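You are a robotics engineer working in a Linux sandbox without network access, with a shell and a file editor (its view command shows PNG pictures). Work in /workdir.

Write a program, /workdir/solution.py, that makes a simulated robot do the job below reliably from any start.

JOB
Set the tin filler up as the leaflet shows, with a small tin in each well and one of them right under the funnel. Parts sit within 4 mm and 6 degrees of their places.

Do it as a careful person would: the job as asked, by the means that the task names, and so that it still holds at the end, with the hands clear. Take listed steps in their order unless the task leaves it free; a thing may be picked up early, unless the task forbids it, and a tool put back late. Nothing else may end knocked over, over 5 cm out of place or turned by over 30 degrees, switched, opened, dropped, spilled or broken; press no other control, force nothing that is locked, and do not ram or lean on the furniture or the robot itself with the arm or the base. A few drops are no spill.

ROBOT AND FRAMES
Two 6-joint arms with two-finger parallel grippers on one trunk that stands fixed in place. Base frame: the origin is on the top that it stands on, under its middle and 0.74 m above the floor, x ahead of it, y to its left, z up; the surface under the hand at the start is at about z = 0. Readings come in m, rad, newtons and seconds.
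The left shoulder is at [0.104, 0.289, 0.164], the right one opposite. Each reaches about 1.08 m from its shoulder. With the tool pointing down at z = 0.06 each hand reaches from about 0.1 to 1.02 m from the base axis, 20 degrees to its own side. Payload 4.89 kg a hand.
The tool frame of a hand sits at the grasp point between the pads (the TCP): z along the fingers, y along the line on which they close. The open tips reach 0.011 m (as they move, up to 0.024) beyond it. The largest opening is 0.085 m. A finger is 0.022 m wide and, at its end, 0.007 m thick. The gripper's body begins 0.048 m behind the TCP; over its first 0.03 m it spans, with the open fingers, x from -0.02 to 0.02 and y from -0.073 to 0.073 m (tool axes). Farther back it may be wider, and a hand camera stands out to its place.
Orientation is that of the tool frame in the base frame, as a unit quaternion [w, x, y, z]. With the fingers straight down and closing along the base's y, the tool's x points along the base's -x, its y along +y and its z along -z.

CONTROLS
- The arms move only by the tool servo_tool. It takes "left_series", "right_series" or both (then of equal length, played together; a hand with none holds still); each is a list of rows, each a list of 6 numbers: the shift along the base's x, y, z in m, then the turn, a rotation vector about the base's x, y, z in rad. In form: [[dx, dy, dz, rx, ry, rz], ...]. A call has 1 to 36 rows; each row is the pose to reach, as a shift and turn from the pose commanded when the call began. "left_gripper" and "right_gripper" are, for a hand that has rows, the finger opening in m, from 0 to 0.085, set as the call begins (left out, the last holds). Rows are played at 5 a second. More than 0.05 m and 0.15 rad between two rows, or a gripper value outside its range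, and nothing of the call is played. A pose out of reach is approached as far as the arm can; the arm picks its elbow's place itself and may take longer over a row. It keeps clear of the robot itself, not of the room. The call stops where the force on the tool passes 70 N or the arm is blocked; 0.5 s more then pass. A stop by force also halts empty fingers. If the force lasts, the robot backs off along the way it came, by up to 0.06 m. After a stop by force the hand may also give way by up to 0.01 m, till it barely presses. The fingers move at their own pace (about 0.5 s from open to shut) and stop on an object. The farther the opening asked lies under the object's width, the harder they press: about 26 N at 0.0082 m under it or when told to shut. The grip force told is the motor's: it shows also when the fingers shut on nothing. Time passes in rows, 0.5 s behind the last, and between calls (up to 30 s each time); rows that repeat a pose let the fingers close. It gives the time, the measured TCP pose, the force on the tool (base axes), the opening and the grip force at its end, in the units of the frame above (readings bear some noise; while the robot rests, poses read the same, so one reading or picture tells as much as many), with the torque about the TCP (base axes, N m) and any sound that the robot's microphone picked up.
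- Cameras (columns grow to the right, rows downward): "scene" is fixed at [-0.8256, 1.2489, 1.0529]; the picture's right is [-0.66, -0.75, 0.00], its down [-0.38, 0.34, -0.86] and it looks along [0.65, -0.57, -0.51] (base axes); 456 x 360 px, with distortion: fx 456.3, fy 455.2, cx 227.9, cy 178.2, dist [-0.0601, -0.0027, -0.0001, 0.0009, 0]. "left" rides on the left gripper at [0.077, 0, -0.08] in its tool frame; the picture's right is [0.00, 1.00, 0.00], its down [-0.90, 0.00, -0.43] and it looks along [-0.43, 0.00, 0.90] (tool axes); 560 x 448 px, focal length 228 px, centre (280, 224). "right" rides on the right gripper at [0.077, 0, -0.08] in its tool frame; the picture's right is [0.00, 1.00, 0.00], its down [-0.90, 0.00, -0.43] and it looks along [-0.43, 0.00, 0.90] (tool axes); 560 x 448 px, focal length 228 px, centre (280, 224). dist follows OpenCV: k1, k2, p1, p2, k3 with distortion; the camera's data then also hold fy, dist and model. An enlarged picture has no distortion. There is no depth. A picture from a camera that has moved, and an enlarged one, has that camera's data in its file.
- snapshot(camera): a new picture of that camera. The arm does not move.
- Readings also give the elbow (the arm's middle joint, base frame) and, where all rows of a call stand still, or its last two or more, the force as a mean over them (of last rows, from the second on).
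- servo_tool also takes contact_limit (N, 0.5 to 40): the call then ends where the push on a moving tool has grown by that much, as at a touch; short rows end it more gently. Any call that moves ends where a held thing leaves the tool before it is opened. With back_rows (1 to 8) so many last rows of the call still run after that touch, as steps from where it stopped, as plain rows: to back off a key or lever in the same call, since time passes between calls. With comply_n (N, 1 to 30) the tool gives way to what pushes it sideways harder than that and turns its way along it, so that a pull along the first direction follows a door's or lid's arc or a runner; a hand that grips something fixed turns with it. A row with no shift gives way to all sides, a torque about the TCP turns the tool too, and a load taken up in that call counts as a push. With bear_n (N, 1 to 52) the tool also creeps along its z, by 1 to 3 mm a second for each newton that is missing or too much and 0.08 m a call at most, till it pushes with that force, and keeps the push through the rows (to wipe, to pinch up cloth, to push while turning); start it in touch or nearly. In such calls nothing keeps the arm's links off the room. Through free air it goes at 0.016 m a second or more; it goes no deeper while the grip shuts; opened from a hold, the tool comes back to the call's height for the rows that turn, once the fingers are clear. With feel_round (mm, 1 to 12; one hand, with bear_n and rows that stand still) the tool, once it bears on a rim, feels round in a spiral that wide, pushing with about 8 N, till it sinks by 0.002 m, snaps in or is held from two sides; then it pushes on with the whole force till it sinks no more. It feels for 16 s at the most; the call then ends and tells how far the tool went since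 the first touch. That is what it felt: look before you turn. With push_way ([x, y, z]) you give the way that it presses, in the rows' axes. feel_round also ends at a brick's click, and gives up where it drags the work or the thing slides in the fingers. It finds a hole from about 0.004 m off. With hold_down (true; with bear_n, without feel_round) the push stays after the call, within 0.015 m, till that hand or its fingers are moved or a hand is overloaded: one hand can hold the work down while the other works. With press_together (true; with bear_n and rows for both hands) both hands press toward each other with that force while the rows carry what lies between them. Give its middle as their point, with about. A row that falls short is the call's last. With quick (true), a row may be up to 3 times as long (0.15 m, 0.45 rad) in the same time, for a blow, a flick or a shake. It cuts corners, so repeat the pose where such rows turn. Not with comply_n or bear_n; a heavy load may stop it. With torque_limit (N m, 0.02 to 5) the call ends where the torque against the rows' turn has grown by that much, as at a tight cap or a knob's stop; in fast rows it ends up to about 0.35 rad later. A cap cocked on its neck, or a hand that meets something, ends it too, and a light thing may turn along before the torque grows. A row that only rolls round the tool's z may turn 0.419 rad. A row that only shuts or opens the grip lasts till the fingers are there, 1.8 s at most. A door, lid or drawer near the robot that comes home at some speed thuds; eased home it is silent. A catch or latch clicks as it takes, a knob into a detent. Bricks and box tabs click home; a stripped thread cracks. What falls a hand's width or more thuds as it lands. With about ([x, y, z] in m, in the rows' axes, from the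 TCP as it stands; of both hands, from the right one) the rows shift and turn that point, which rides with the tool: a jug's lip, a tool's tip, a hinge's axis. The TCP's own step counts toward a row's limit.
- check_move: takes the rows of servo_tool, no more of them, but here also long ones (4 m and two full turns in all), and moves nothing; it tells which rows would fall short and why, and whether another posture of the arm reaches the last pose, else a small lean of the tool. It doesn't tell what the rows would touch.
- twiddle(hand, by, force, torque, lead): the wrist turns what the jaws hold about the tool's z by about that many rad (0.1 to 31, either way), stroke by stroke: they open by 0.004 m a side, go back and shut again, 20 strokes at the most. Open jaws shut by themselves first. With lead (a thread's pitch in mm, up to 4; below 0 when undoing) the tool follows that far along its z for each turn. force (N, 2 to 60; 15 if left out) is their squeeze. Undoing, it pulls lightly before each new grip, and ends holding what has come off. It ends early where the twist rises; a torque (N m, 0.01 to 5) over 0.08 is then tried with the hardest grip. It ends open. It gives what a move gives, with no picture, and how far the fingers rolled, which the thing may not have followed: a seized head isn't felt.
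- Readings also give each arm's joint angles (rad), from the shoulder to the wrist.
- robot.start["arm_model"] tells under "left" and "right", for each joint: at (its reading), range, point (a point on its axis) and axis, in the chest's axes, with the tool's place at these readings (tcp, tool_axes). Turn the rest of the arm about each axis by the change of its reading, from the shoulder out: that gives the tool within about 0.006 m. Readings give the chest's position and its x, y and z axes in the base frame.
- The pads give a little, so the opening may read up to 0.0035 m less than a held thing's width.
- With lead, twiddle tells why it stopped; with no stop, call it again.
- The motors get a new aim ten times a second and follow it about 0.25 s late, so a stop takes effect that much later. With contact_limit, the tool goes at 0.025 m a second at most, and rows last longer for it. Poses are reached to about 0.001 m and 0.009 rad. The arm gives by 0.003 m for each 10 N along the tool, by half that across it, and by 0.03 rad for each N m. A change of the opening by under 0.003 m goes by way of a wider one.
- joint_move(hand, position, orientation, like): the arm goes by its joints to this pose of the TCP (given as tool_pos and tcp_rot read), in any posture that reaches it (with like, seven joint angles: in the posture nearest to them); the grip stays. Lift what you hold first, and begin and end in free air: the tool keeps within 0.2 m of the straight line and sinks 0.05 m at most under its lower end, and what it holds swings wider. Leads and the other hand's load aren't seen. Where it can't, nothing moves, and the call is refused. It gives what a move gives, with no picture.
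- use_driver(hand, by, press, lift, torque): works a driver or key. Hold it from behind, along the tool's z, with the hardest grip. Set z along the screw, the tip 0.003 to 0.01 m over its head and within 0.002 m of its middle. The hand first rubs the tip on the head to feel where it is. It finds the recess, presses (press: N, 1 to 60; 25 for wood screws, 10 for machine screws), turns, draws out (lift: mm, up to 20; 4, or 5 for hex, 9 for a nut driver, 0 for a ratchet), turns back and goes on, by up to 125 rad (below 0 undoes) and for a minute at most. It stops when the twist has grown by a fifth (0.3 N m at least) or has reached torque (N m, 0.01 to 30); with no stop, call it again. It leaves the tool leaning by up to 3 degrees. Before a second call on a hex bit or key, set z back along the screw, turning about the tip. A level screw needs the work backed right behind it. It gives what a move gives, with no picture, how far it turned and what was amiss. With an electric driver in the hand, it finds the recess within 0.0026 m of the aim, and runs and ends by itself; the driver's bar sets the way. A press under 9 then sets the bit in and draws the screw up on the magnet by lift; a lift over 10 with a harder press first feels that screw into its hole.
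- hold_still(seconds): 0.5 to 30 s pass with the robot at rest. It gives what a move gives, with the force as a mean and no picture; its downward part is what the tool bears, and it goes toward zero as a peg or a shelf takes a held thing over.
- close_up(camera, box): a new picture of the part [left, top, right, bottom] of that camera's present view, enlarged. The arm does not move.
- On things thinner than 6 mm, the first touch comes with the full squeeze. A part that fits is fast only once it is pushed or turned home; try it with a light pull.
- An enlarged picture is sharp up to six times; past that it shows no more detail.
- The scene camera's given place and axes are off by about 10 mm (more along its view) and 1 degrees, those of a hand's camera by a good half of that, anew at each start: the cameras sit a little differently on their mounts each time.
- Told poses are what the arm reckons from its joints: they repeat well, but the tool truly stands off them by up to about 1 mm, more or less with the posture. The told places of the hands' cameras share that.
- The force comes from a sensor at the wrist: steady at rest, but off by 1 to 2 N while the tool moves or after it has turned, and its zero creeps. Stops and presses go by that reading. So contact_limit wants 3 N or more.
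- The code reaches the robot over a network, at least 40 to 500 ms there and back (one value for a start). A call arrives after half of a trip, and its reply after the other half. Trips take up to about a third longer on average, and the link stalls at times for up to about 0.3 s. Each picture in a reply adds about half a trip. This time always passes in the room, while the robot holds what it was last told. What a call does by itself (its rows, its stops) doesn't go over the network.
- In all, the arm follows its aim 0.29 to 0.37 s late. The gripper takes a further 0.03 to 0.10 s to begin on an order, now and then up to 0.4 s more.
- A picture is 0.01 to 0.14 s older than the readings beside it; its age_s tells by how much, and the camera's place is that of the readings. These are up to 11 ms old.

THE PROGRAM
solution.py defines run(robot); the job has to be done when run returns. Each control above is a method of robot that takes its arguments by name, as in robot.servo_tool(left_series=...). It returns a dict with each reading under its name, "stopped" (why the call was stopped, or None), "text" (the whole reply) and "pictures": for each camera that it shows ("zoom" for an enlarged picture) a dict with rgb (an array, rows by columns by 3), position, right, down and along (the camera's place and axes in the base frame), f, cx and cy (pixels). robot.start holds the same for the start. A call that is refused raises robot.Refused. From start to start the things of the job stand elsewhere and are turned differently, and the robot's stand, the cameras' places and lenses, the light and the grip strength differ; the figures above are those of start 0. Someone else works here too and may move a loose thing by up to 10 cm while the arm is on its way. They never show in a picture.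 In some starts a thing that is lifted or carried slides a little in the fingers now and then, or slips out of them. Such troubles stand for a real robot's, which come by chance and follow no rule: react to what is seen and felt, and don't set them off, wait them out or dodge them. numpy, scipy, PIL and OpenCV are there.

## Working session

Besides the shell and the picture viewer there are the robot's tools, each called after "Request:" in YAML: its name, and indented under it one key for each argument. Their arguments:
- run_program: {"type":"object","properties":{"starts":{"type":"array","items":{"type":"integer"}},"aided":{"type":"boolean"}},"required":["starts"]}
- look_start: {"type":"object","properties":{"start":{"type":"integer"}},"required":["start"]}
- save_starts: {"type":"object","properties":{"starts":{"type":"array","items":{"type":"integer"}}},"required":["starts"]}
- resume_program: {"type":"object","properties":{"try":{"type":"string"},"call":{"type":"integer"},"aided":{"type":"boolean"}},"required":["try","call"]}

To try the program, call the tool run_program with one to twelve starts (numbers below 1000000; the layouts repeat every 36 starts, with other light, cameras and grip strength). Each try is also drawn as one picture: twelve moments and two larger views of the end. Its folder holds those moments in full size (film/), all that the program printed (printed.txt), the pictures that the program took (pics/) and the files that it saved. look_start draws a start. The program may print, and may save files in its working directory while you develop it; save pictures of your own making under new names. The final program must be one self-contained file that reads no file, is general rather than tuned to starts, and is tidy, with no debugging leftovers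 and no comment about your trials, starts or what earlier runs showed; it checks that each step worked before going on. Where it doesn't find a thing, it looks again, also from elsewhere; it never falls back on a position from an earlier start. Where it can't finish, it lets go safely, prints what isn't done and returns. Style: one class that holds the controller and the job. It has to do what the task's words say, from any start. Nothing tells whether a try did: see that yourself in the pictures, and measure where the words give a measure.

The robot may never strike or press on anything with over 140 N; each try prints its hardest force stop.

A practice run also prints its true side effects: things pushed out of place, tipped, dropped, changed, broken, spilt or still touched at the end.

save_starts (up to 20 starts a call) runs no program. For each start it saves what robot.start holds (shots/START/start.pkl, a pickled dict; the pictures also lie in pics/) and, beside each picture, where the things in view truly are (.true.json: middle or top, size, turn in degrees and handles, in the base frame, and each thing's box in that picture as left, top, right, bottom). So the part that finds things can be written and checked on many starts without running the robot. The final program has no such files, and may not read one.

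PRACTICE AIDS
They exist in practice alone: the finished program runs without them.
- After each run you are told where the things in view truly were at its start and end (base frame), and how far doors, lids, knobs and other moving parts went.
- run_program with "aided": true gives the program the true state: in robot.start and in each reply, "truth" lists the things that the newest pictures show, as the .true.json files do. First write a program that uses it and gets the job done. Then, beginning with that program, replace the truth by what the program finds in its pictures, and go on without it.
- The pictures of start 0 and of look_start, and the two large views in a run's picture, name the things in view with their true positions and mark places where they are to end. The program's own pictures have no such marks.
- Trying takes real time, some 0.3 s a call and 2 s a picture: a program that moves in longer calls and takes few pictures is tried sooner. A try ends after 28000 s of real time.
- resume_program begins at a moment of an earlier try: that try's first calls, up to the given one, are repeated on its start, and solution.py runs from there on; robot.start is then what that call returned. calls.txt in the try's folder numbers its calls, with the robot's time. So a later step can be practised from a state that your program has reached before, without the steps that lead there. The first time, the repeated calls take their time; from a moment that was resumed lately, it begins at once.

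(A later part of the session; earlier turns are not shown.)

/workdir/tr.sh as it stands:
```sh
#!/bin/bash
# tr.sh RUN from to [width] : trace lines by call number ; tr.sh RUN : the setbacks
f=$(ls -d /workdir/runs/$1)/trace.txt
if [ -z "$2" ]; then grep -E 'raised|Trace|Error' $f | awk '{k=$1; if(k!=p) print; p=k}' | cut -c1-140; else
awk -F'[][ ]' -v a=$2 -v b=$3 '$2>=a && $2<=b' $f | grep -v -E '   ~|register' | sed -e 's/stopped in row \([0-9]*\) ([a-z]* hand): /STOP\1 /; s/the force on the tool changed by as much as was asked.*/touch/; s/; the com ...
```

Request:
run_program:
  starts: [0,10,1,2,3,4]
  aided: true

```text
start 0: the program ran to its end; ended at 754 s after 364 calls; force stops 0; side effects: none; picture: runs/010_start0/film.png
truly, at the start (base frame, m): filler base middle [0.308, 0.087, 0.018], turned 9.0 degrees; turntable middle [0.415, -0.195, 0.028], turned -65.0 degrees; small tin middle [0.273, -0.123, 0.015], turned -90.0 degrees; small tin middle [0.16, -0.166, 0.01], turned 175.0 degrees; small tin middle [0.249, -0.282, 0.015], turned -148.0 degrees; filler post middle [0.258, 0.397, 0.056], turned -91.0 degrees; filler post middle [0.256, 0.337, 0.056], turned -91.0 degrees; funnel bridge middle [0.37, 0.479, 0.023], turned -2.0 degrees; dropping funnel middle [0.342, 0.265, 0.033], turned 110.0 degrees; filler leaflet middle [0.64, -0.105, 0.133], turned -90.0 degrees; black parts tray middle [0.365, -0.195, 0.006], turned -90.0 degrees; pink sock middle [0.547, 0.601, 0.011], its own corners (two of the hem, then the upper outer ends) [[0.469, 0.563, 0.003], [0.573, 0.598, 0.019], [0.566, 0.584, 0.002], [0.55, 0.603, 0.001]], the middle of its top edge [0.549, 0.682, 0.005], 45% lying open; pink sock middle [0.615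, 0.308, 0.016], its own corners (two of the hem, then the upper outer ends) [[0.684, 0.298, 0.01], [0.577, 0.288, 0.049], [0.658, 0.307, 0.002], [0.659, 0.252, 0.009]], the middle of its top edge [0.611, 0.352, 0.001], 40% lying open; door lever middle [0.772, 0.811, 0.281], turned to -0.0 degrees (shut 0.0, open 40.0); grey parts tray middle [0.368, 0.409, 0.045], turned -91.0 degrees
truly, at the end (base frame, m): filler base middle [0.308, 0.087, 0.018], turned 9.0 degrees; turntable middle [0.311, 0.069, 0.037], turned 9.0 degrees; small tin middle [0.357, 0.051, 0.028], turned -66.0 degrees; small tin middle [0.273, 0.038, 0.028], turned -161.0 degrees; small tin middle [0.303, 0.118, 0.028], turned -108.0 degrees; filler post middle [0.406, 0.136, 0.065], turned -145.0 degrees; filler post middle [0.2, 0.102, 0.065], turned -139.0 degrees; funnel bridge middle [0.303, 0.119, 0.104], turned 9.0 degrees; dropping funnel middle [0.303, 0.118, 0.105], turned 159.0 degrees; plunger middle [0.303, 0.118, 0.132], turned 87.0 degrees
truly, parts that move: door lever turns from 0 (shut) to 40 (open) degrees: -0 at the start, -0 to -0 on the way, -0 at the end
Setback: a turntable has been moved
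The tin filler is set up.
calls 364 pics 156 t 754 cpu 172

start 10: the program ran to its end; ended at 1056 s after 438 calls; force stops 0; side effects: none; picture: runs/010_start10/film.png
truly, at the start (base frame, m): filler base middle [0.373, 0.051, 0.018], turned -91.0 degrees; turntable middle [0.375, -0.229, 0.028], turned -67.0 degrees; small tin middle [0.236, -0.153, 0.015], turned -92.0 degrees; small tin middle [0.149, -0.176, 0.01], turned 175.0 degrees; small tin middle [0.231, -0.297, 0.015], turned -92.0 degrees; filler post middle [0.277, 0.333, 0.056], turned -95.0 degrees; filler post middle [0.272, 0.273, 0.056], turned -95.0 degrees; funnel bridge middle [0.492, 0.402, 0.021], turned -18.0 degrees; dropping funnel middle [0.387, 0.208, 0.034], turned -42.0 degrees; plunger middle [0.158, 0.206, 0.029], turned -97.0 degrees; filler leaflet middle [0.605, -0.27, 0.133], turned -92.0 degrees; pink sock middle [0.615, 0.258, 0.016], its own corners (two of the hem, then the upper outer ends) [[0.684, 0.248, 0.01], [0.577, 0.238, 0.049], [0.658, 0.257, 0.002], [0.659, 0.202, 0.009]], the middle of its top edge [0.611, 0.302, 0.001], 40% lying open; pink sock middle [0.547, 0.551, 0.011], its own corners (two of the hem, then the upper outer ends) [[0.469, 0.513, 0.003], [0.573, 0.548, 0.019], [0.566, 0.534, 0.002], [0.55, 0.553, 0.001]], the middle of its top edge [0.549, 0.632, 0.005], 45% lying open; grey parts tray middle [0.388, 0.339, 0.045], turned -95.0 degrees; door lever middle [0.772, 0.761, 0.281], turned to -0.0 degrees (shut 0.0, open 40.0); cream muslin middle [0.33, 0.554, 0.017], its own corners [[0.439, 0.52, 0.001], [0.339, 0.538, 0.001], [0.252, 0.637, 0.002], [0.359, 0.506, 0.051]], 24% lying open
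truly, at the end (base frame, m): filler base middle [0.373, 0.051, 0.018], turned -91.0 degrees; turntable middle [0.355, 0.052, 0.037], turned -91.0 degrees; small tin middle [0.33, 0.01, 0.028], turned 160.0 degrees; small tin middle [0.405, 0.051, 0.028], turned -142.0 degrees; small tin middle [0.331, 0.095, 0.028], turned -62.0 degrees; filler post middle [0.403, -0.055, 0.065], turned -158.0 degrees; filler post middle [0.408, 0.155, 0.065], turned -111.0 degrees; funnel bridge middle [0.406, 0.05, 0.104], turned -91.0 degrees; dropping funnel middle [0.405, 0.05, 0.105], turned -26.0 degrees; plunger middle [0.406, 0.05, 0.132], turned 104.0 degrees
truly, parts that move: door lever turns from 0 (shut) to 40 (open) degrees: -0 at the start, -0 to -0 on the way, -0 at the end
Setback: a tin has been moved
The tin filler is set up.
calls 438 pics 190 t 1056 cpu 215

start 1: the program ran to its end; ended at 707 s after 345 calls; force stops 0; side effects: none; picture: runs/010_start1/film.png
truly, at the start (base frame, m): filler base middle [0.355, 0.095, 0.018], turned -90.0 degrees; turntable middle [0.417, -0.219, 0.028], turned -70.0 degrees; small tin middle [0.133, -0.053, 0.01], turned 115.0 degrees; small tin middle [0.276, -0.206, 0.015], turned -95.0 degrees; small tin middle [0.128, -0.251, 0.01], turned 87.0 degrees; filler post middle [0.264, 0.402, 0.056], turned -95.0 degrees; filler post middle [0.259, 0.342, 0.056], turned -95.0 degrees; funnel bridge middle [0.345, 0.483, 0.023], turned -8.0 degrees; dropping funnel middle [0.494, 0.287, 0.058], turned -97.0 degrees; filler leaflet middle [0.64, -0.105, 0.133], turned -90.0 degrees; black parts tray middle [0.368, -0.214, 0.006], turned -95.0 degrees; pink sock middle [0.615, 0.308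, 0.016], its own corners (two of the hem, then the upper outer ends) [[0.684, 0.298, 0.01], [0.577, 0.288, 0.049], [0.658, 0.307, 0.002], [0.659, 0.252, 0.009]], the middle of its top edge [0.611, 0.352, 0.001], 40% lying open; pink sock middle [0.547, 0.601, 0.011], its own corners (two of the hem, then the upper outer ends) [[0.469, 0.563, 0.003], [0.573, 0.598, 0.019], [0.566, 0.584, 0.002], [0.55, 0.603, 0.001]], the middle of its top edge [0.549, 0.682, 0.005], 45% lying open; grey parts tray middle [0.375, 0.407, 0.045], turned -95.0 degrees; cream muslin middle [0.33, 0.604, 0.017], its own corners [[0.439, 0.57, 0.001], [0.339, 0.588, 0.001], [0.252, 0.687, 0.002], [0.359, 0.556, 0.051]], 24% lying open
truly, at the end (base frame, m): filler base middle [0.355, 0.095, 0.018], turned -90.0 degrees; turntable middle [0.337, 0.095, 0.037], turned -90.0 degrees; small tin middle [0.313, 0.052, 0.028], turned 146.0 degrees; small tin middle [0.387, 0.095, 0.028], turned -64.0 degrees; small tin middle [0.312, 0.139, 0.028], turned 131.0 degrees; filler post middle [0.387, -0.01, 0.065], turned 166.0 degrees; filler post middle [0.387, 0.2, 0.065], turned -117.0 degrees; funnel bridge middle [0.387, 0.095, 0.104], turned -90.0 degrees; dropping funnel middle [0.387, 0.095, 0.105], turned -133.0 degrees; plunger middle [0.386, 0.095, 0.132], turned 109.0 degrees
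Setback: a funnel slipped out of the fingers
The tin filler is set up.
calls 345 pics 150 t 707 cpu 174

start 2: the program ran to its end; ended at 1202 s after 473 calls; force stops 0; side effects: none; picture: runs/010_start2/film.png
truly, at the start (base frame, m): filler base middle [0.366, 0.045, 0.018], turned -90.0 degrees; turntable middle [0.415, -0.245, 0.028], turned -65.0 degrees; small tin middle [0.175, -0.105, 0.01], turned 28.0 degrees; small tin middle [0.097, -0.199, 0.01], turned -123.0 degrees; small tin middle [0.248, -0.305, 0.015], turned -14.0 degrees; filler post middle [0.249, 0.327, 0.056], turned -85.0 degrees; filler post middle [0.255, 0.267, 0.056], turned -85.0 degrees; funnel bridge middle [0.179, 0.259, 0.012], turned 89.0 degrees; dropping funnel middle [0.452, 0.311, 0.06], turned -85.0 degrees; plunger middle [0.321, 0.257, 0.034], turned -126.0 degrees; filler leaflet middle [0.645, -0.154, 0.133], turned -89.0 degrees; pink sock middle [0.547, 0.551, 0.011], its own corners (two of the hem, then the upper outer ends) [[0.469, 0.513, 0.003], [0.573, 0.548, 0.019], [0.566, 0.534, 0.002], [0.55, 0.553, 0.001]], the middle of its top edge [0.549, 0.632, 0.005], 45% lying open; pink sock middle [0.615, 0.258, 0.016], its own corners (two of the hem, then the upper outer ends) [[0.684, 0.248, 0.01], [0.577, 0.238, 0.049], [0.658, 0.257, 0.002], [0.659, 0.202, 0.009]], the middle of its top edge [0.611, 0.302, 0.001], 40% lying open; grey parts tray middle [0.357, 0.352, 0.045], turned -85.0 degrees; black parts tray middle [0.365, -0.245, 0.006], turned -90.0 degrees; cream muslin middle [0.33, 0.554, 0.017], its own corners [[0.439, 0.52, 0.001], [0.339, 0.538, 0.001], [0.252, 0.637, 0.002], [0.359, 0.506, 0.051]], 24% lying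 open
truly, at the end (base frame, m): filler base middle [0.366, 0.045, 0.018], turned -90.0 degrees; turntable middle [0.349, 0.045, 0.037], turned 30.0 degrees; small tin middle [0.323, 0.003, 0.028], turned 57.0 degrees; small tin middle [0.399, 0.045, 0.028], turned -79.0 degrees; small tin middle [0.324, 0.089, 0.028], turned 16.0 degrees; filler post middle [0.398, -0.06, 0.065], turned -151.0 degrees; filler post middle [0.398, 0.15, 0.065], turned -109.0 degrees; funnel bridge middle [0.398, 0.044, 0.104], turned 90.0 degrees; dropping funnel middle [0.398, 0.044, 0.105], turned -121.0 degrees; plunger middle [0.397, 0.044, 0.132], turned 130.0 degrees
truly, parts that move: door lever turns from 0 (shut) to 40 (open) degrees: -0 at the start, -0 to -0 on the way, -0 at the end
Setback: a tin has been moved
Setback: a post has been moved
Setback: a post has been moved
The tin filler is set up.
calls 473 pics 211 t 1202 cpu 296

start 3: the program ran to its end; ended at 2019 s after 825 calls; force stops 0; side effects: none; picture: runs/010_start3/film.png
truly, at the start (base frame, m): filler base middle [0.319, -0.013, 0.018], turned -94.0 degrees; turntable middle [0.415, -0.295, 0.028], turned -65.0 degrees; small tin middle [0.128, -0.21, 0.01], turned 46.0 degrees; small tin middle [0.16, -0.338, 0.01], turned 109.0 degrees; small tin middle [0.273, -0.367, 0.015], turned -90.0 degrees; filler post middle [0.276, 0.279, 0.056], turned -88.0 degrees; filler post middle [0.279, 0.219, 0.056], turned -88.0 degrees; funnel bridge middle [0.383, 0.368, 0.023], turned 2.0 degrees; dropping funnel middle [0.427, 0.197, 0.058], turned -107.0 degrees; filler leaflet middle [0.645, -0.23, 0.133], turned -90.0 degrees; pink sock middle [0.615, 0.208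, 0.016], its own corners (two of the hem, then the upper outer ends) [[0.684, 0.198, 0.01], [0.577, 0.188, 0.049], [0.658, 0.207, 0.002], [0.659, 0.152, 0.009]], the middle of its top edge [0.611, 0.252, 0.001], 40% lying open; black parts tray middle [0.365, -0.295, 0.006], turned -90.0 degrees; grey parts tray middle [0.386, 0.298, 0.045], turned -88.0 degrees; green face cloth middle [0.329, -0.525, 0.031], its own corners [[0.356, -0.48, 0.003], [0.256, -0.492, 0.003], [0.268, -0.575, 0.003], [0.434, -0.518, 0.005]], 18% lying open; pink sock middle [0.547, 0.501, 0.011], its own corners (two of the hem, then the upper outer ends) [[0.469, 0.463, 0.003], [0.573, 0.498, 0.019], [0.566, 0.484, 0.002], [0.55, 0.503, 0.001]], the middle of its top edge [0.549, 0.582, 0.005], 45% lying open
truly, at the end (base frame, m): filler base middle [0.319, -0.013, 0.018], turned -94.0 degrees; turntable middle [0.301, -0.012, 0.037], turned 27.0 degrees; small tin middle [0.274, -0.055, 0.028], turned 76.0 degrees; small tin middle [0.28, 0.033, 0.028], turned -165.0 degrees; small tin middle [0.35, -0.015, 0.028], turned -63.0 degrees; filler post middle [0.345, -0.12, 0.065], turned 143.0 degrees; filler post middle [0.357, 0.09, 0.065], turned -106.0 degrees; funnel bridge middle [0.351, -0.015, 0.104], turned -94.0 degrees; dropping funnel middle [0.351, -0.015, 0.105], turned -138.0 degrees; plunger middle [0.109, 0.022, 0.04], turned -176.0 degrees
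Setback: a tin has been moved
Setback: a plunger is not where it was
Setback: a post slipped out of the fingers
Setback: a bridge is not where it was
Setback: a funnel is not where it was
Setback: a turntable has been moved
Setback: the right arm finds no clear way
Setback: the right arm finds no clear way
Setback: the right arm finds no clear way
Not in place: plunger
calls 825 pics 372 t 2018 cpu 622

start 4: the program ran to its end; ended at 1523 s after 701 calls; force stops 0; side effects: none; picture: runs/010_start4/film.png
truly, at the start (base frame, m): filler base middle [0.33, 0.08, 0.018], turned -94.0 degrees; turntable middle [0.425, -0.223, 0.028], turned 165.0 degrees; small tin middle [0.125, -0.061, 0.01], turned -54.0 degrees; small tin middle [0.07, -0.21, 0.01], turned 3.0 degrees; small tin middle [0.273, -0.267, 0.015], turned -90.0 degrees; filler post middle [0.27, 0.382, 0.056], turned -85.0 degrees; filler post middle [0.275, 0.322, 0.056], turned -85.0 degrees; funnel bridge middle [0.372, 0.477, 0.023], turned 5.0 degrees; dropping funnel middle [0.472, 0.366, 0.06], turned -85.0 degrees; plunger middle [0.036, 0.137, 0.029], turned -147.0 degrees; filler leaflet middle [0.64, -0.105, 0.133], turned -90.0 degrees; grey parts tray middle [0.378, 0.407, 0.045], turned -85.0 degrees; pink sock middle [0.615, 0.308, 0.016], its own corners (two of the hem, then the upper outer ends) [[0.684, 0.298, 0.01], [0.577, 0.288, 0.049], [0.658, 0.307, 0.002], [0.659, 0.252, 0.009]], the middle of its top edge [0.611, 0.352, 0.001], 40% lying open; cream muslin middle [0.33, 0.604, 0.017], its own corners [[0.439, 0.57, 0.001], [0.339, 0.588, 0.001], [0.252, 0.687, 0.002], [0.359, 0.556, 0.051]], 24% lying open; pink sock middle [0.547, 0.601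, 0.011], its own corners (two of the hem, then the upper outer ends) [[0.469, 0.563, 0.003], [0.573, 0.598, 0.019], [0.566, 0.584, 0.002], [0.55, 0.603, 0.001]], the middle of its top edge [0.549, 0.682, 0.005], 45% lying open; black parts tray middle [0.365, -0.195, 0.006], turned -90.0 degrees
truly, at the end (base frame, m): filler base middle [0.33, 0.08, 0.018], turned -94.0 degrees; turntable middle [0.312, 0.081, 0.037], turned 146.0 degrees; small tin middle [0.284, 0.039, 0.028], turned -23.0 degrees; small tin middle [0.292, 0.125, 0.028], turned 38.0 degrees; small tin middle [0.362, 0.077, 0.028], turned -65.0 degrees; filler post middle [0.354, -0.027, 0.065], turned -178.0 degrees; filler post middle [0.37, 0.182, 0.065], turned -105.0 degrees; funnel bridge middle [0.363, 0.077, 0.104], turned -94.0 degrees; dropping funnel middle [0.363, 0.077, 0.105], turned -147.0 degrees; plunger middle [0.396, 0.083, 0.157], turned 101.0 degrees
truly, parts that move: door lever turns from 0 (shut) to 40 (open) degrees: -0 at the start, -0 to -0 on the way, -0 at the end
Setback: the right arm finds no clear way
Setback: a plunger does not go into its place
Setback: a plunger is not where it was
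Setback: the fingers met something beside a post
Setback: a plunger was not found
Setback: a plunger was not found
Setback: a plunger was not found
Setback: a plunger was not found
Not in place: plunger
calls 701 pics 347 t 1523 cpu 630
```

```bash
cd /workdir; ./tr.sh 010_start3; grep -E 'identify|mounts|search|do_step|find|plan ' runs/010_start3/trace.txt | cut -c1-260
```

```text
[109 234s c92] lose raised Setback('a tin has been moved')
[117 257s c94] travel raised Setback('the right arm fell short: None')
[376 861s c193] lose raised Setback('a plunger is not where it was')
[400 926s c215] lose raised Setback('a post slipped out of the fingers')
[493 1147s c368] lose raised Setback('a bridge is not where it was')
[508 1182s c377] lose raised Setback('a funnel is not where it was')
[648 1534s c460] lose raised Setback('a turntable has been moved')
[769 1846s c596] travel raised Setback('the right arm finds no clear way')
[794 1922s c611] travel raised Setback('the right arm finds no clear way')
[819 1995s c622] travel raised Setback('the right arm finds no clear way')
[44 59s c5] mounts [ 3.5 -1.2 -7.7 -1.8  2.6  0.9 -0.4 -0.1  0.1] [ -4.5 -10.7  -7.6  -3.7  -1.7  10.1   0.4   0.2  -0.3]
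[44 59s c7] search leaflet ['0.56@[ 619.5 -228.   132.2]T62', '0.33@[ 619.4 -317.3  132.2]T63', '0.30@[ 619.7 -146.5  132.2]T63', '0.29@[ 619.8 -117.8  132.2]T62', '0.27@[ 619.2 -367.2  132.2]T63']
[44 59s c7] identify leaflet ['0.56 err[-25.5   2.   -0.8] T62.5/0 Y-0.1/-90.0']
[44 59s c11] search grey tray ['0.26@[385.4 298.6  44.8]T0', '0.13@[ 362.6 -294.7   44.8]T0', '0.13@[385.6 298.5  44.8]T0', '0.12@[ 369.2 -292.3   44.8]T0', '0.12@[ 362.7 -294.7   44.8]T0']
[44 59s c11] identify grey tray ['0.26 err[-0.6  0.6 -0.3] T0.0/0 Y-87.6/-88.0']
[44 59s c14] mounts [ 3.6 -1.7 -7.8 -2.8  2.4  0.2 -0.5 -0.2  0.1] [ -5.4 -10.9  -7.5  -4.    0.1  11.2   0.5   0.2  -0.4]
[44 59s c21] search black tray ['0.27@[ 364.7 -294.6    6. ]T0', '0.25@[ 368.5 -290.4    6. ]T0', '0.17@[ 335.3 -320.2    6. ]T0', '0.17@[ 291.7 -294.7    6. ]T0', '0.17@[ 394.1 -320.2    6. ]T0']
[44 59s c21] identify black tray ['0.27 err[-0.3  0.4  0. ] T0.0/0 Y-89.9/-90.0']
[44 59s c27] search turntable ['0.38@[ 414.7 -294.4   28. ]T0', '0.38@[ 414.7 -294.4   28. ]T0', '0.16@[ 455.8 -323.    28. ]T0', '0.14@[ 419.2 -244.5   28. ]T0', '0.14@[ 369.5 -315.4   28. ]T0']
[44 59s c27] identify turntable ['0.38 err[-0.3  0.6  0. ] T0.0/0 Y-65.0/-65.0']
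[44 59s c42] search bridge ['0.35@[382.8 368.9  23.6]T2', '0.25@[382.7 368.8  25. ]T1', '0.25@[382.7 368.9  25. ]T1', '0.22@[382.7 368.9  25.2]T1', '0.21@[382.8 368.9  24.9]T1']
[44 59s c42] identify bridge ['0.35 err[-0.2  0.9  0.6] T1.9/0 Y2.3/2.0']
[44 59s c44] search tin ['0.35@[ 128.6 -209.6   10. ]T0', '0.28@[ 273.4 -366.2   15. ]T0', '0.26@[ 159.4 -338.8   10. ]T0', '0.11@[  79.2 -359.1   10. ]T0', '0.10@[125.6 434.7  18.7]T13']
[44 59s c44] identify tin ['0.35 err[0.6 0.4 0. ] T0.0/0', '0.28 err[0.4 0.8 0. ] T0.0/0', '0.26 err[-0.6 -0.8  0. ] T0.0/0']
[44 59s c55] search funnel ['0.38@[426.4 198.6  57.6]T0', '0.13@[ 290.6 -521.4   35.8]T63', '0.13@[52.1 -0.  53.4]T4', '0.09@[ 338.5 -523.3   37.5]T95', '0.08@[477.1 252.1  56.8]T3']
[44 59s c55] identify funnel ['0.38 err[-0.6  1.6 -0.4] T0.1/0']
[44 59s c73] search plunger ['0.29@[145.2 292.8  29.7]T91', '0.12@[ 97.4 264.3  23.5]T87', '0.10@[566.8 186.3  37.7]T118', '0.09@[ 246.7 -527.6   43.8]T125', '0.09@[573.1 198.5  40.7]T123']
[44 59s c73] identify plunger ['0.29 err[0.2 1.8 0.7] T90.6/90']
[44 59s c74] search post ['0.25@[278.5 219.8  55.4]T0', '0.23@[275.9 279.4  55.7]T1', '0.19@[  77.6 -342.1   55.9]T3', '0.15@[100.2 337.9  55.4]T2', '0.11@[ 112.9 -334.4   53.6]T4']
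[44 59s c74] identify post ['0.25 err[-0.5  0.8 -0.6] T0.2/0', '0.23 err[-0.1  0.4 -0.3] T0.5/0']
[44 59s c74] do_step turntable
[48 99s c79] plan turntable 1 0.0 [] right 0.47 0.024 take [ 415.1 -294.4   48.2] [  0.   0. -10.] put [300.5 -11.1  57.2] [  0.   0. -10.]
[71 149s c82] do_step tin
[76 163s c85] plan tin 3 0.0 [] left 0.49 0.052 take [ 127.7 -209.6   30. ] [  0.   0. -10.] put [272.8 -52.5  48. ] [  0.   0. -10.]
[100 212s c88] do_step tin
[104 220s c92] plan tin 2 0.0 [] left 1.49 0.052 take [ 272.9 -367.    35. ] [  0.   0. -10.] put [350.2 -13.6  48. ] [  0.   0. -10.]
[109 234s c92] do_step raised Setback('a tin has been moved')
[111 239s c92] find tin
[121 263s c99] search tin ['0.35@[ 326.3 -339.3   15. ]T0', '0.32@[ 326.4 -340.    15.6]T178', '0.24@[ 464.7 -484.8   47.2]T27', '0.19@[ 326.3 -339.3   15. ]T0', '0.16@[ 368.2 -547.1   24.9]T156']
[131 294s c104] do_step tin
[135 304s c109] plan tin 2 0.0 [] left 1.46 0.052 take [ 326.  -339.3   35. ] [  0.   0. -10.] put [350.3 -13.9  48. ] [  0.   0. -10.]
[159 358s c112] do_step tin
[164 374s c114] plan tin 1 0.0 [] none
[164 374s c115] plan tin 3 0.0 [] left 1.09 0.052 take [ 160.2 -323.3   24.5] [-0.  -7.1 -7.1] put [ 427.5 -321.9   29.5] [ 3.5 -6.1 -7.1]
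[188 426s c118] do_step tin
[192 433s c121] plan tin 1 0.0 [] right 0.36 0.052 take [ 434.6 -334.2   35. ] [  0.   0. -10.] put [278.   33.7  48. ] [  0.   0. -10.]
[217 492s c124] do_step post
[222 506s c129] plan post 2 0.0 [] right 0.76 0.016 take [265.5 205.1  90.1] [ 4.8  5.2 -7.1] put [339.8  81.8  99.1] [ 6.3  3.2 -7.1]
[246 555s c133] do_step post
[250 564s c138] plan post 1 0.0 [] right 1.16 0.016 take [276.  279.2  79.5] [  0.   0. -10.] put [ 344.  -119.3   88.5] [  0.   0. -10.]
[280 633s c147] do_step bridge
[284 646s c149] plan bridge 1 0.0 [] left 1.31 0.078 take [382.8 368.2  31.4] [ -0.1   0.4 -10. ] put [350.1 -14.5 111.9] [  0.   0. -10.]
[308 717s c171] do_step funnel
[312 727s c173] plan funnel 1 0.0 [] left 0.3 0.056 take [426.2 197.9  94.3] [ -0.   0. -10.] put [350.1 -14.5 142. ] [  0.   0. -10.]
[334 767s c177] do_step plunger
[339 781s c179] plan plunger 1 0.0 [] left 2.13 0.024 take [ 96.1 259.   39.9] [ 5.8  4.  -7.1] put [348.   -3.8 190.9] [ 1.4 -6.9 -7.1]
[386 885s c201] do_step post
[390 892s c203] plan post 1 0.0 [] none
[390 892s c205] plan post 2 0.0 [] none
[390 892s c206] plan post 21 0.0 [] none
[390 892s c207] plan post 1 0.002 [] none
[390 892s c208] plan post 2 0.002 [] none
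[390 892s c209] plan post 21 0.002 [] none
[390 892s c214] plan post 1 0.004 [] right 10.07 0.016 take [ 355.  -135.2   95.4] [-4.1  5.8 -7. ] put [ 351.8 -136.5   99.1] [-3.1  6.3 -7.1]
[400 926s c215] do_step raised Setback('a post slipped out of the fingers')
[400 926s c215] find post
[408 944s c225] search post ['0.32@[194.8  51.7  22.2]T73', '0.32@[195.6  60.6  19.9]T107', '0.31@[205.1  38.7  31. ]T108', '0.31@[206.5  27.6  34.9]T73', '0.17@[166.3  38.1  49.6]T78']
[472 1063s c358] search post ['0.27@[ 277.6 -104.4   22.4]T90', '0.27@[ 277.6 -104.4   22.4]T91', '0.17@[ 275.2 -103.4   22.5]T89', '0.15@[ 260.1 -538.8    8.6]T96', '0.14@[ 278.4 -104.    20.1]T83']
[518 1201s c382] do_step post
[522 1210s c384] plan post 1 0.0 [] none
[522 1210s c385] plan post 2 0.0 [] none
[522 1210s c387] plan post 21 0.0 [] right 5.53 0.016 take [ 312.3 -119.9   43. ] [-4.6  2.  -8.7] put [ 460.1 -282.7   33.7] [-3.3  3.7 -8.7]
[546 1269s c389] do_step post
[551 1280s c391] plan post 1 0.0 [] right 2.63 0.016 take [ 418.7 -232.7   33.6] [ 3.3 -3.7 -8.6] put [ 352.8 -137.5   91.9] [-3.8  7.8 -5. ]
[574 1333s c396] find bridge
[581 1348s c403] search bridge ['0.31@[252.4   6.7  40.4]T10', '0.31@[252.4   6.7  40.4]T10', '0.19@[291.   56.4  69.1]T35', '0.16@[262.6   1.9  47.3]T7', '0.15@[252.4   7.   41.1]T8']
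[591 1372s c409] do_step bridge
[595 1381s c411] plan bridge 1 0.0 [] left 2.25 0.022 take [270.1  54.8  69.2] [ 1.1  1.3 -9.8] put [353.7  40.5 124.3] [  0.   0. -10.]
[619 1460s c446] find funnel
[626 1476s c455] search funnel ['0.35@[191.3  43.5  32.9]T85', '0.23@[187.8  46.2  31.1]T85', '0.14@[186.6   8.9  35.2]T76', '0.12@[189.   42.9  39.2]T69', '0.10@[211.8  23.1  46.3]T92']
[630 1490s c456] do_step funnel
[633 1495s c458] plan funnel 1 0.0 [] right 3.37 0.056 take [159.3  44.9  42. ] [ 1.7 -0.1 -9.8] put [344.2 -15.6 138.7] [ 9.5  1.9 -2.6]
[648 1534s c460] do_step raised Setback('a turntable has been moved')
[655 1564s c461] find turntable
[663 1580s c469] search turntable ['0.38@[300.6 -11.5  37. ]T0', '0.33@[300.6 -11.5  37. ]T0', '0.19@[300.7 -11.6  37. ]T0', '0.18@[300.6 -11.6  37. ]T0', '0.06@[327.7 -58.8  37. ]T0']
[674 1615s c476] do_step funnel
[678 1624s c479] plan funnel 1 0.0 [] right 4.32 0.056 take [159.9  45.   40.9] [ 1.7 -0.1 -9.9] put [354.4 -19.3 138.7] [-6.4  7.2 -2.6]
[702 1681s c484] find plunger
[712 1709s c495] search plunger ['0.04@[343.7 -12.5 130.9]T9', '0.01@[ 365.6 -198.3   68.6]T20', '0.00@[154.9 -87.1  57.2]T26', '-0.01@[472.6 153.9  55.4]T25', '-0.01@[158.9 -35.6  58.3]T25']
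[751 1771s c589] search plunger ['0.34@[105.4  22.7  41.2]T123', '0.34@[105.4  22.7  41.3]T123', '0.17@[84.6 59.8 19.6]T65', '0.15@[85.2 63.2 12.9]T60', '0.13@[109.3  34.   58.3]T157']
[756 1816s c590] do_step plunger
[759 1821s c591] plan plunger 1 0.0 [] right 8.78 0.024 take [80.2 71.5 27.5] [ 3.4 -6.6 -6.7] put [331.5 -18.5 185.1] [ 9.5  1.9 -2.6]
[769 1846s c596] travel raised Setback('the right arm finds no clear way')
[769 1846s c596] carry raised Setback('the right arm finds no clear way')
[769 1846s c596] do_step raised Setback('the right arm finds no clear way')
[780 1884s c603] do_step plunger
[784 1896s c605] plan plunger 1 0.0 [] right 8.77 0.024 take [79.8 70.4 27.4] [ 2.6 -7.  -6.7] put [331.6 -18.5 185.1] [ 9.5  1.9 -2.6]
[794 1922s c611] travel raised Setback('the right arm finds no clear way')
[794 1922s c611] carry raised Setback('the right arm finds no clear way')
[794 1922s c611] do_step raised Setback('the right arm finds no clear way')
[805 1960s c616] do_step plunger
[809 1972s c618] plan plunger 1 0.0 [] right 8.07 0.024 take [78.6 68.9 27.2] [ 2.4 -7.1 -6.7] put [331.4 -18.5 185.1] [ 9.5  1.9 -2.6]
[819 1995s c622] travel raised Setback('the right arm finds no clear way')
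[819 1995s c622] carry raised Setback('the right arm finds no clear way')
[819 1995s c622] do_step raised Setback('the right arm finds no clear way')
```

View /workdir/runs/010_start3/film.png

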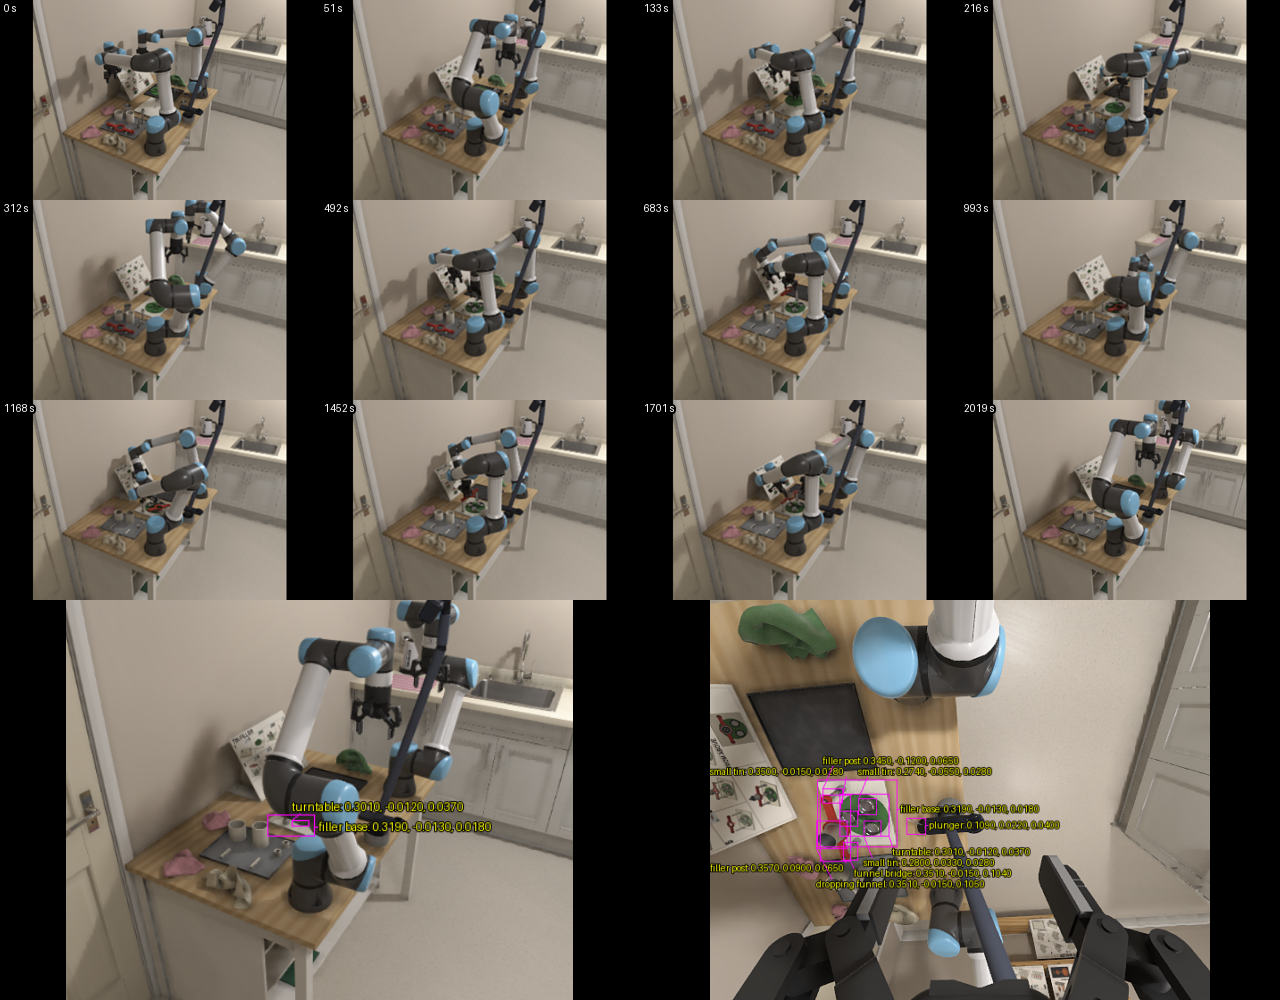

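```bash
cd /workdir && ./tr.sh 010_start3 334 401 190; grep SHORT runs/010*/trace.txt | cut -c1-420
```

```text
[334 767s] refit funnel [333, 334] sup 0.47 share 1.50 moved [-0.3 0.3 0.1] err[-0.1 0.4 -0.4] T0.2/0
[334 767s] do_step plunger
[334 767s] confirm plunger
[335 774s] . l 23 [-136.9 206.9 44.5] {G0.085} lag [-0.3 -0.5 0.5 -1.2 1.9 2.1] F [2.5 0.9 3.7] w85.1 g0.0 
[336 776s] . l 7 [-29.1 33.5 -39.4] {G0.085} lag [-0.3 0.4 -0.8 0.1 -1.5 -1.8] F [2.5 2.6 4.4] w85.1 g0.1 
[338 781s] . l 14 [-105.7 28.3 -0. ] {G0.085} lag [0.3 0.2 -0.1 1.6 5.1 2. ] F [1.2 1.5 0.4] w85.1 g0.0 
[339 781s] refit plunger [337, 339] sup 0.45 share 1.83 moved [-0.5 -0.6 -0.6] err[-0.3 1.2 0.1] T90.1/90
[339 781s] plan plunger 1 0.0 [] left 2.13 0.024 take [96.1 259. 39.9] [5.8 4. -7.1] put [348. -3.8 190.9] [1.4 -6.9 -7.1]
[339 781s] grasp
[340 788s] . l 23 [-4.3 -7.8 34.4] {G0.085} lag [-0.3 -0.1 0.4 -1.8 1.5 1. ] F [-2.2 -0.4 1.5] w85.1 g0.0 
[341 790s] . l 6 [-1.2 -3.3 -31.8] {G0.085} lag [0.4 -0.6 -0.1 -0.1 -0.2 6. ] F [-2.2 -1. 2.3] w85.1 g0.1 
[342 790s] fit plunger [342] sup 0.39 share 0.91 moved [-0.2 -0.1 0. ] err[-0.5 1.1 0.1] T90.1/90
[343 795s] . l 16 [-0.1 -0.2 -80. ] {L7, G0.0356} lag [-0.6 0.3 0.1 2.1 0.5 0.4] F [0.2 -0.4 0.3] w35.2 g0.1 
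[344 795s] fit plunger [344] sup 0.38 share 0.97 moved [0.3 -0.1 0. ] err[-0.1 1. 0.1] T90.1/90
[345 798s] . l 9 [23.5 15.8 -28.2] {L7, G0.0356} lag [0.1 0.5 -0.1 0.4 -1.9 -3.4] F [-0.2 -0.5 -0.7] w35.2 g0.1 
[346 798s] fit plunger [346] sup 0.34 share 0.90 moved [0.2 -0.1 0. ] err[0. 0.8 0.1] T90.1/90
[347 800s] . l 1 [0.1 -0. 0. ] {L7, G0.0356} lag [0.1 0.1 0. -1. -0.1 -3. ] F [0.2 0.1 0.2] w35.2 g0.2 
[348 802s] . l 3 [0. 0. 0.] {G0.0146} lag [0.1 -0.1 0. 0. 0. 0. ] F [0. -0.2 0.3] w24.0 g30.7 
[348 802s] carry
[349 806s] . l 16 [-0.1 -0.1 80. ] {L18} lag [0.1 -0.5 0.2 1.4 0.5 4.7] F [0.4 0.1 -1.2] w24.0 g30.8 
[350 813s] . l 31 [237.2 -262.6 252.6] {} lag [-0. -0.6 0.1 -2.4 1.5 1.9] F [0.8 3.5 -6.3] w24.0 g30.8 
[351 816s] . l 7 [14.5 0.2 -121.5] {} lag [0.4 0.6 -0.4 -0.3 -4.3 -0.8] F [1.1 3.6 -5.9] w24.0 g30.9 
[353 816s] fit plunger [352, 353] sup 0.33 share 1.64 moved [0.5 0.9 0. ] err[-0. 0.7 -0. ] T0.6/1
[354 820s] . l 6 [-0.2 -0.5 -28.9] {L10} lag [-0.4 -0.2 0.4 0.8 -4.3 -0.5] F [-0.1 -0.2 0.2] w24.0 g30.7 
[356 820s] fit plunger [355, 356] sup 0.32 share 1.43 moved [-0.1 0.1 0.1] err[-0.3 1. -0.1] T0.3/0
[357 822s] . l 1 [0.1 -0.3 -3.1] {L10} lag [-0.1 0.3 -0.1 1.5 -1. 0.3] F [-0.1 0.2 -0.9] w24.0 g30.3 
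[358 824s] . l 6 [-0. 0. -30.] {L5} lag [-0.2 0.4 -1.4 -0.6 1.9 0.3] F [0.4 -0.1 3.1] w24.0 g30.8 
[358 824s] let_go left
[359 826s] . l 3 [0. 0. 0.] {G0.0346} lag [-0.1 0. 0. 2. -1.7 -0.8] F [0.5 -0.3 -0.9] w34.4 g0.0 
[361 826s] refit plunger [360, 361] sup 0.35 share 1.16 moved [-0.6 0. 0.4] err[-0.3 0.1 -0.3] T0.4/0
[361 826s] review
[362 831s] . r 6 [-2.3 14.6 -143.7] {G0.085} lag [-0.2 0.4 -0.1 0.7 6.5 -4.1] F [3.4 3.5 -0.6] w85.1 g0.1 
[364 834s] . l 6 [-85.7 100.9 -20. ] {G0.085} lag [0.6 -0.4 1.9 2.9 3.2 2.2] F [-0.2 -0.5 -0.7] w85.1 g0.0 
[366 834s] refit base [363, 365, 366] sup 0.48 share 2.02 moved [-0.7 -0.1 0. ] err[-1.5 0.5 1.1] T0.0/0 Y-93.5/-94.0
[366 834s] refit turntable [363, 365, 366] sup 0.40 share 2.05 moved [1. 0.5 -0.4] err[-0.6 0.4 -0.4] T0.2/0 Y26.7/27.0
[366 834s] refit tin [363, 365, 366] sup 0.38 share 2.68 moved [-0.2 -0.3 0. ] err[-0.6 1.1 -0. ] T0.0/0
[366 834s] refit tin [363, 365, 366] sup 0.37 share 2.66 moved [-0.1 -0.2 0. ] err[-0.3 0.2 -0. ] T0.0/0
[366 834s] refit tin [363, 365, 366] sup 0.37 share 2.19 moved [-1.2 -0.2 0. ] err[-1.1 1.2 -0. ] T0.0/0
[366 834s] refit post [363, 365, 366] sup 0.36 share 1.47 moved [0.5 -0.2 -1.3] err[-0.4 0.1 -1.3] T0.1/0
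[366 834s] refit post [363, 365, 366] sup 0.39 share 1.33 moved [1.7 0.5 -5.3] err[1.3 0.8 -5.3] T4.3/0
[366 834s] confirm post
[367 841s] . r 5 [62.1 -81.9 6.1] {G0.085} lag [0.7 -0.3 0.2 -1.6 -4. -0.5] F [3.9 2.5 -1.1] w85.1 g0.0 
[369 847s] . r 18 [134. -0.1 0.1] {G0.085} lag [-0.2 0.6 -0.3 -0.3 -2.9 5. ] F [-1.3 1.3 -0.5] w85.1 g0.1 
[370 847s] refit post [368, 370] sup 0.36 share 1.02 moved [-1.3 -0.2 0.8] err[-0. 0.6 -4.5] T0.2/0
[370 847s] refit bridge [363, 365, 366] sup 0.26 share 1.79 moved [0.6 -0.1 -0.2] err[-0.6 0.6 -0.2] T0.2/0 Y-93.7/-94.0
[370 847s] refit funnel [363, 365, 366] sup 0.28 share 1.83 moved [0.6 -0.1 -0.9] err[-0.4 0.3 -0.9] T0.1/0
[370 847s] refit plunger [363, 365, 366] sup 0.32 share 1.45 moved [0.6 0.1 -1. ] err[-0.5 -0.1 -1. ] T0.3/0
[370 847s] confirm plunger
[371 852s] . r 6 [-36.8 70.9 72.2] {G0.085} lag [-0.1 -0.3 0.2 -1.1 1.3 -2.2] F [-0.8 1.7 -0.4] w85.1 g0.1 
[373 856s] . l 10 [113.3 -49.4 78.6] {G0.085} lag [0.7 -0.3 -0.1 -0.9 9.3 -0.7] F [0. -1.6 0.3] w85.1 g0.0 
[374 856s] refit plunger [372, 374] sup 0.03 share 1.56 moved [9.4 6.5 0.9] err[-3.9 1.3 0.9] T3.3/0
[375 861s] . l 19 [-115.8 -67.1 0.1] {G0.085} lag [-0.4 0. -0.4 0.9 -0.1 -6.2] F [2.4 -0.6 3.5] w85.1 g0.1 
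[376 861s] refit plunger [372, 374, 376] sup 0.05 share 2.44 moved [5.9 5.5 2.7] err[-7.4 0.4 2.7] T0.4/0
[376 861s] lose raised Setback('a plunger is not where it was')
[376 861s] review raised Setback('a plunger is not where it was')
[376 861s] review
[377 865s] . l 7 [-44. -55.9 -78.3] {G0.085} lag [-0.1 0.2 -0.3 -3.2 3.2 3.3] F [1.2 0.8 4. ] w85.1 g0.1 
[379 871s] . l 17 [46.1 172.1 -0.1] {G0.085} lag [-0. 0.5 0.7 -3.3 -4.4 -2.1] F [1.1 -0.5 0.2] w85.1 g0.1 
[381 874s] . r 7 [58.2 11.1 -78.3] {G0.085} lag [-0.4 0. -0. 6.2 4.7 -0.6] F [-1.3 2.2 -0.3] w85.1 g0.1 
[382 874s] refit base [378, 380, 382] sup 0.48 share 1.86 moved [0.6 -0.1 0. ] err[-1. 0.4 1.1] T0.0/0 Y-93.6/-94.0
[382 874s] refit turntable [378, 380, 382] sup 0.33 share 1.89 moved [-0.7 -0.1 0. ] err[-1.1 0.1 0. ] T0.0/0 Y26.5/27.0
[382 874s] refit tin [378, 380, 382] sup 0.34 share 1.79 moved [0.6 0.6 0. ] err[-0.2 1.6 0. ] T0.0/0
[382 874s] refit tin [378, 380, 382] sup 0.34 share 1.78 moved [0.5 0. 0. ] err[0.1 0.1 0. ] T0.0/0
[382 874s] refit tin [378, 380, 382] sup 0.31 share 2.36 moved [0.7 0. 0. ] err[-0.6 1. 0. ] T0.0/0
[382 874s] refit post [378, 380, 382] sup 0.30 share 1.17 moved [-0.2 -0.2 -1.4] err[0.1 -0.2 -1.4] T0.0/0
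[382 874s] refit bridge [378, 380, 382] sup 0.18 share 1.20 moved [0.2 -0.4 -0.4] err[-0.2 0.1 -0.4] T0.7/0 Y-94.0/-94.0
[382 874s] confirm bridge
[383 881s] . l 5 [49.5 -43.5 50.5] {G0.085} lag [-0. -0.3 -0.1 0.2 1. 4.7] F [0.5 -0.7 1. ] w85.1 g0.1 
[385 885s] . l 14 [-28.3 -105.6 0.1] {G0.085} lag [-0.1 0.2 -0.4 -2.8 1.5 -2.7] F [2.7 0.5 3.6] w85.1 g0.1 
[386 885s] refit bridge [384, 386] sup 0.29 share 1.23 moved [0.4 0.3 -0.1] err[0. 0.8 -0.1] T0.9/0 Y-93.8/-94.0
[386 885s] refit funnel [378, 380, 382] sup 0.33 share 1.57 moved [0.8 0.1 -0.8] err[-0.1 -0.2 -0.8] T0.1/0
[386 885s] do_step post
[386 885s] confirm post
[387 889s] . l 6 [-16.1 -66.3 -43.5] {G0.085} lag [0. -0.3 -0. -3.6 0.6 -0.4] F [2.2 0. 3.5] w85.1 g0.1 
[389 892s] . r 7 [-51. -110.4 6.9] {G0.085} lag [0.4 -0.5 0.2 -7.7 2.2 -2.2] F [-0.5 1.9 -0.4] w85.1 g0.0 
[390 892s] refit post [388, 390] sup 0.39 share 1.05 moved [-0. -0.1 0.8] err[-0. 0.5 -3.6] T0.2/0
[390 892s] plan post 1 0.0 [] none
[390 892s] plan post 2 0.0 [] none
[390 892s] plan post 21 0.0 [] none
[390 892s] plan post 1 0.002 [] none
[390 892s] plan post 2 0.002 [] none
[390 892s] plan post 21 0.002 [] none
[390 892s] plan post 1 0.004 [] right 10.07 0.016 take [355. -135.2 95.4] [-4.1 5.8 -7. ] put [351.8 -136.5 99.1] [-3.1 6.3 -7.1]
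[390 892s] grasp
[391 909s] . l 16 [-233.5 333.1 381. ] {G0.085} lag [0.1 0.2 0. 1.7 2.2 -3.1] F [2.1 -1.4 3.9] w85.1 g0.2 
[392 911s] . r 5 [-11.3 27.8 -32.7] {G0.085} lag [-0.4 0.7 -0.7 1.2 -3. 0.2] F [-1. 2.5 -0.6] w85.1 g0.0 
[393 911s] fit post [393] sup 0.20 share 0.54 moved [-2.1 2.8 0. ] err[-2.2 3.3 -3.6] T0.2/0
[394 914s] . r 5 [-0.4 0.5 -20.2] {L7, G0.022} lag [-0.4 -0.3 0.6 -0.2 -0.6 -0.1] F [-0.3 0.3 -0.1] w22.4 g0.0 
[395 914s] fit post [395] sup 0.14 share 0.56 moved [0.7 -1.4 0. ] err[0.3 -0.5 -3.6] T0.2/0
[396 917s] . r 8 [-16.4 23.2 -28.2] {L7, G0.022} lag [0.7 0.3 -0.1 0.8 -1.1 -2.4] F [0.6 -0.3 -0.2] w22.4 g0.4 
[397 917s] fit post [397] sup 0.21 share 0.40 moved [0.1 -0.3 0. ] err[0.7 -0.3 -3.6] T0.2/2
[398 918s] . r 1 [-0. -0.1 0. ] {L7, G0.022} lag [-0. -0.1 0. 0. -0.7 -0.7] F [0. -0.4 -0.3] w22.4 g0.3 
[399 920s] . r 3 [0. 0. 0.] {G0.007} lag [-0.1 0.2 0.1 -0.2 -2. 1.3] F [-0.1 -0.7 -0.3] w16.0 g30.2 
[399 920s] carry
[400 926s] . r 30 [-0. -0.1 149.9] {L18} lag [-0.9 0.2 38.7 1.6 8.5 4. ] F [0.1 0.1 0.1] w6.7 g0.1 STOP24 the held thing left the tool
[400 926s] lose raised Setback('a post slipped out of the fingers')
[400 926s] rise raised Setback('a post slipped out of the fingers')
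[400 926s] carry raised Setback('a post slipped out of the fingers')
[400 926s] do_step raised Setback('a post slipped out of the fingers')
[400 926s] find post
[401 929s] . r 8 [-10.7 -61.5 -52.6] {G0.085} lag [0.1 0.2 -0.3 1.4 1.4 0.3] F [1.3 -1.2 1.1] w85.1 g0.1 
runs/010_start3/trace.txt:[117 257s c94]    ! SHORT [-1.02, -0.7, 0.0, 2.42, 1.38, 1.4, -2.58] t: 257.3 | left_tool_pos: [0.0336, 0.2141, 0.5572] | left_tcp_rot: [0.001, 0.481, 0.877, 0.001] | left_wrist_force: [0.5, -0.6, 0.7] | left_wrist_torque: [0.12, 0.08, 0.01] | left_width: 0.0851 | left_grasp_force: 0.1 | left_joint angles: [1.004, -0.55, 0.0, 1.351, 0.799, 1.574, -0.002] | left_elbow: [-0.065, 0.6029, 0.527]
runs/010_start4/trace.txt:[370 702s c175]    ! SHORT [0.7, 0.56, 0.0, 0.88, 0.86, 1.76, 2.71] t: 701.5 | left_tool_pos: [0.4392, -0.0119, 0.3245] | left_tcp_rot: [-0.129, 0.792, -0.533, -0.267] | left_wrist_force: [-0.7, -10.8, -4.8] | left_wrist_torque: [1.75, 0.2, -0.59] | left_width: 0.0851 | left_grasp_force: 0.0 | left_joint angles: [0.696, 0.557, 0.0, 0.878, 0.86, 1.763, 2.71] | left_elbow: [0.2279, 0.2712, 0.5
```

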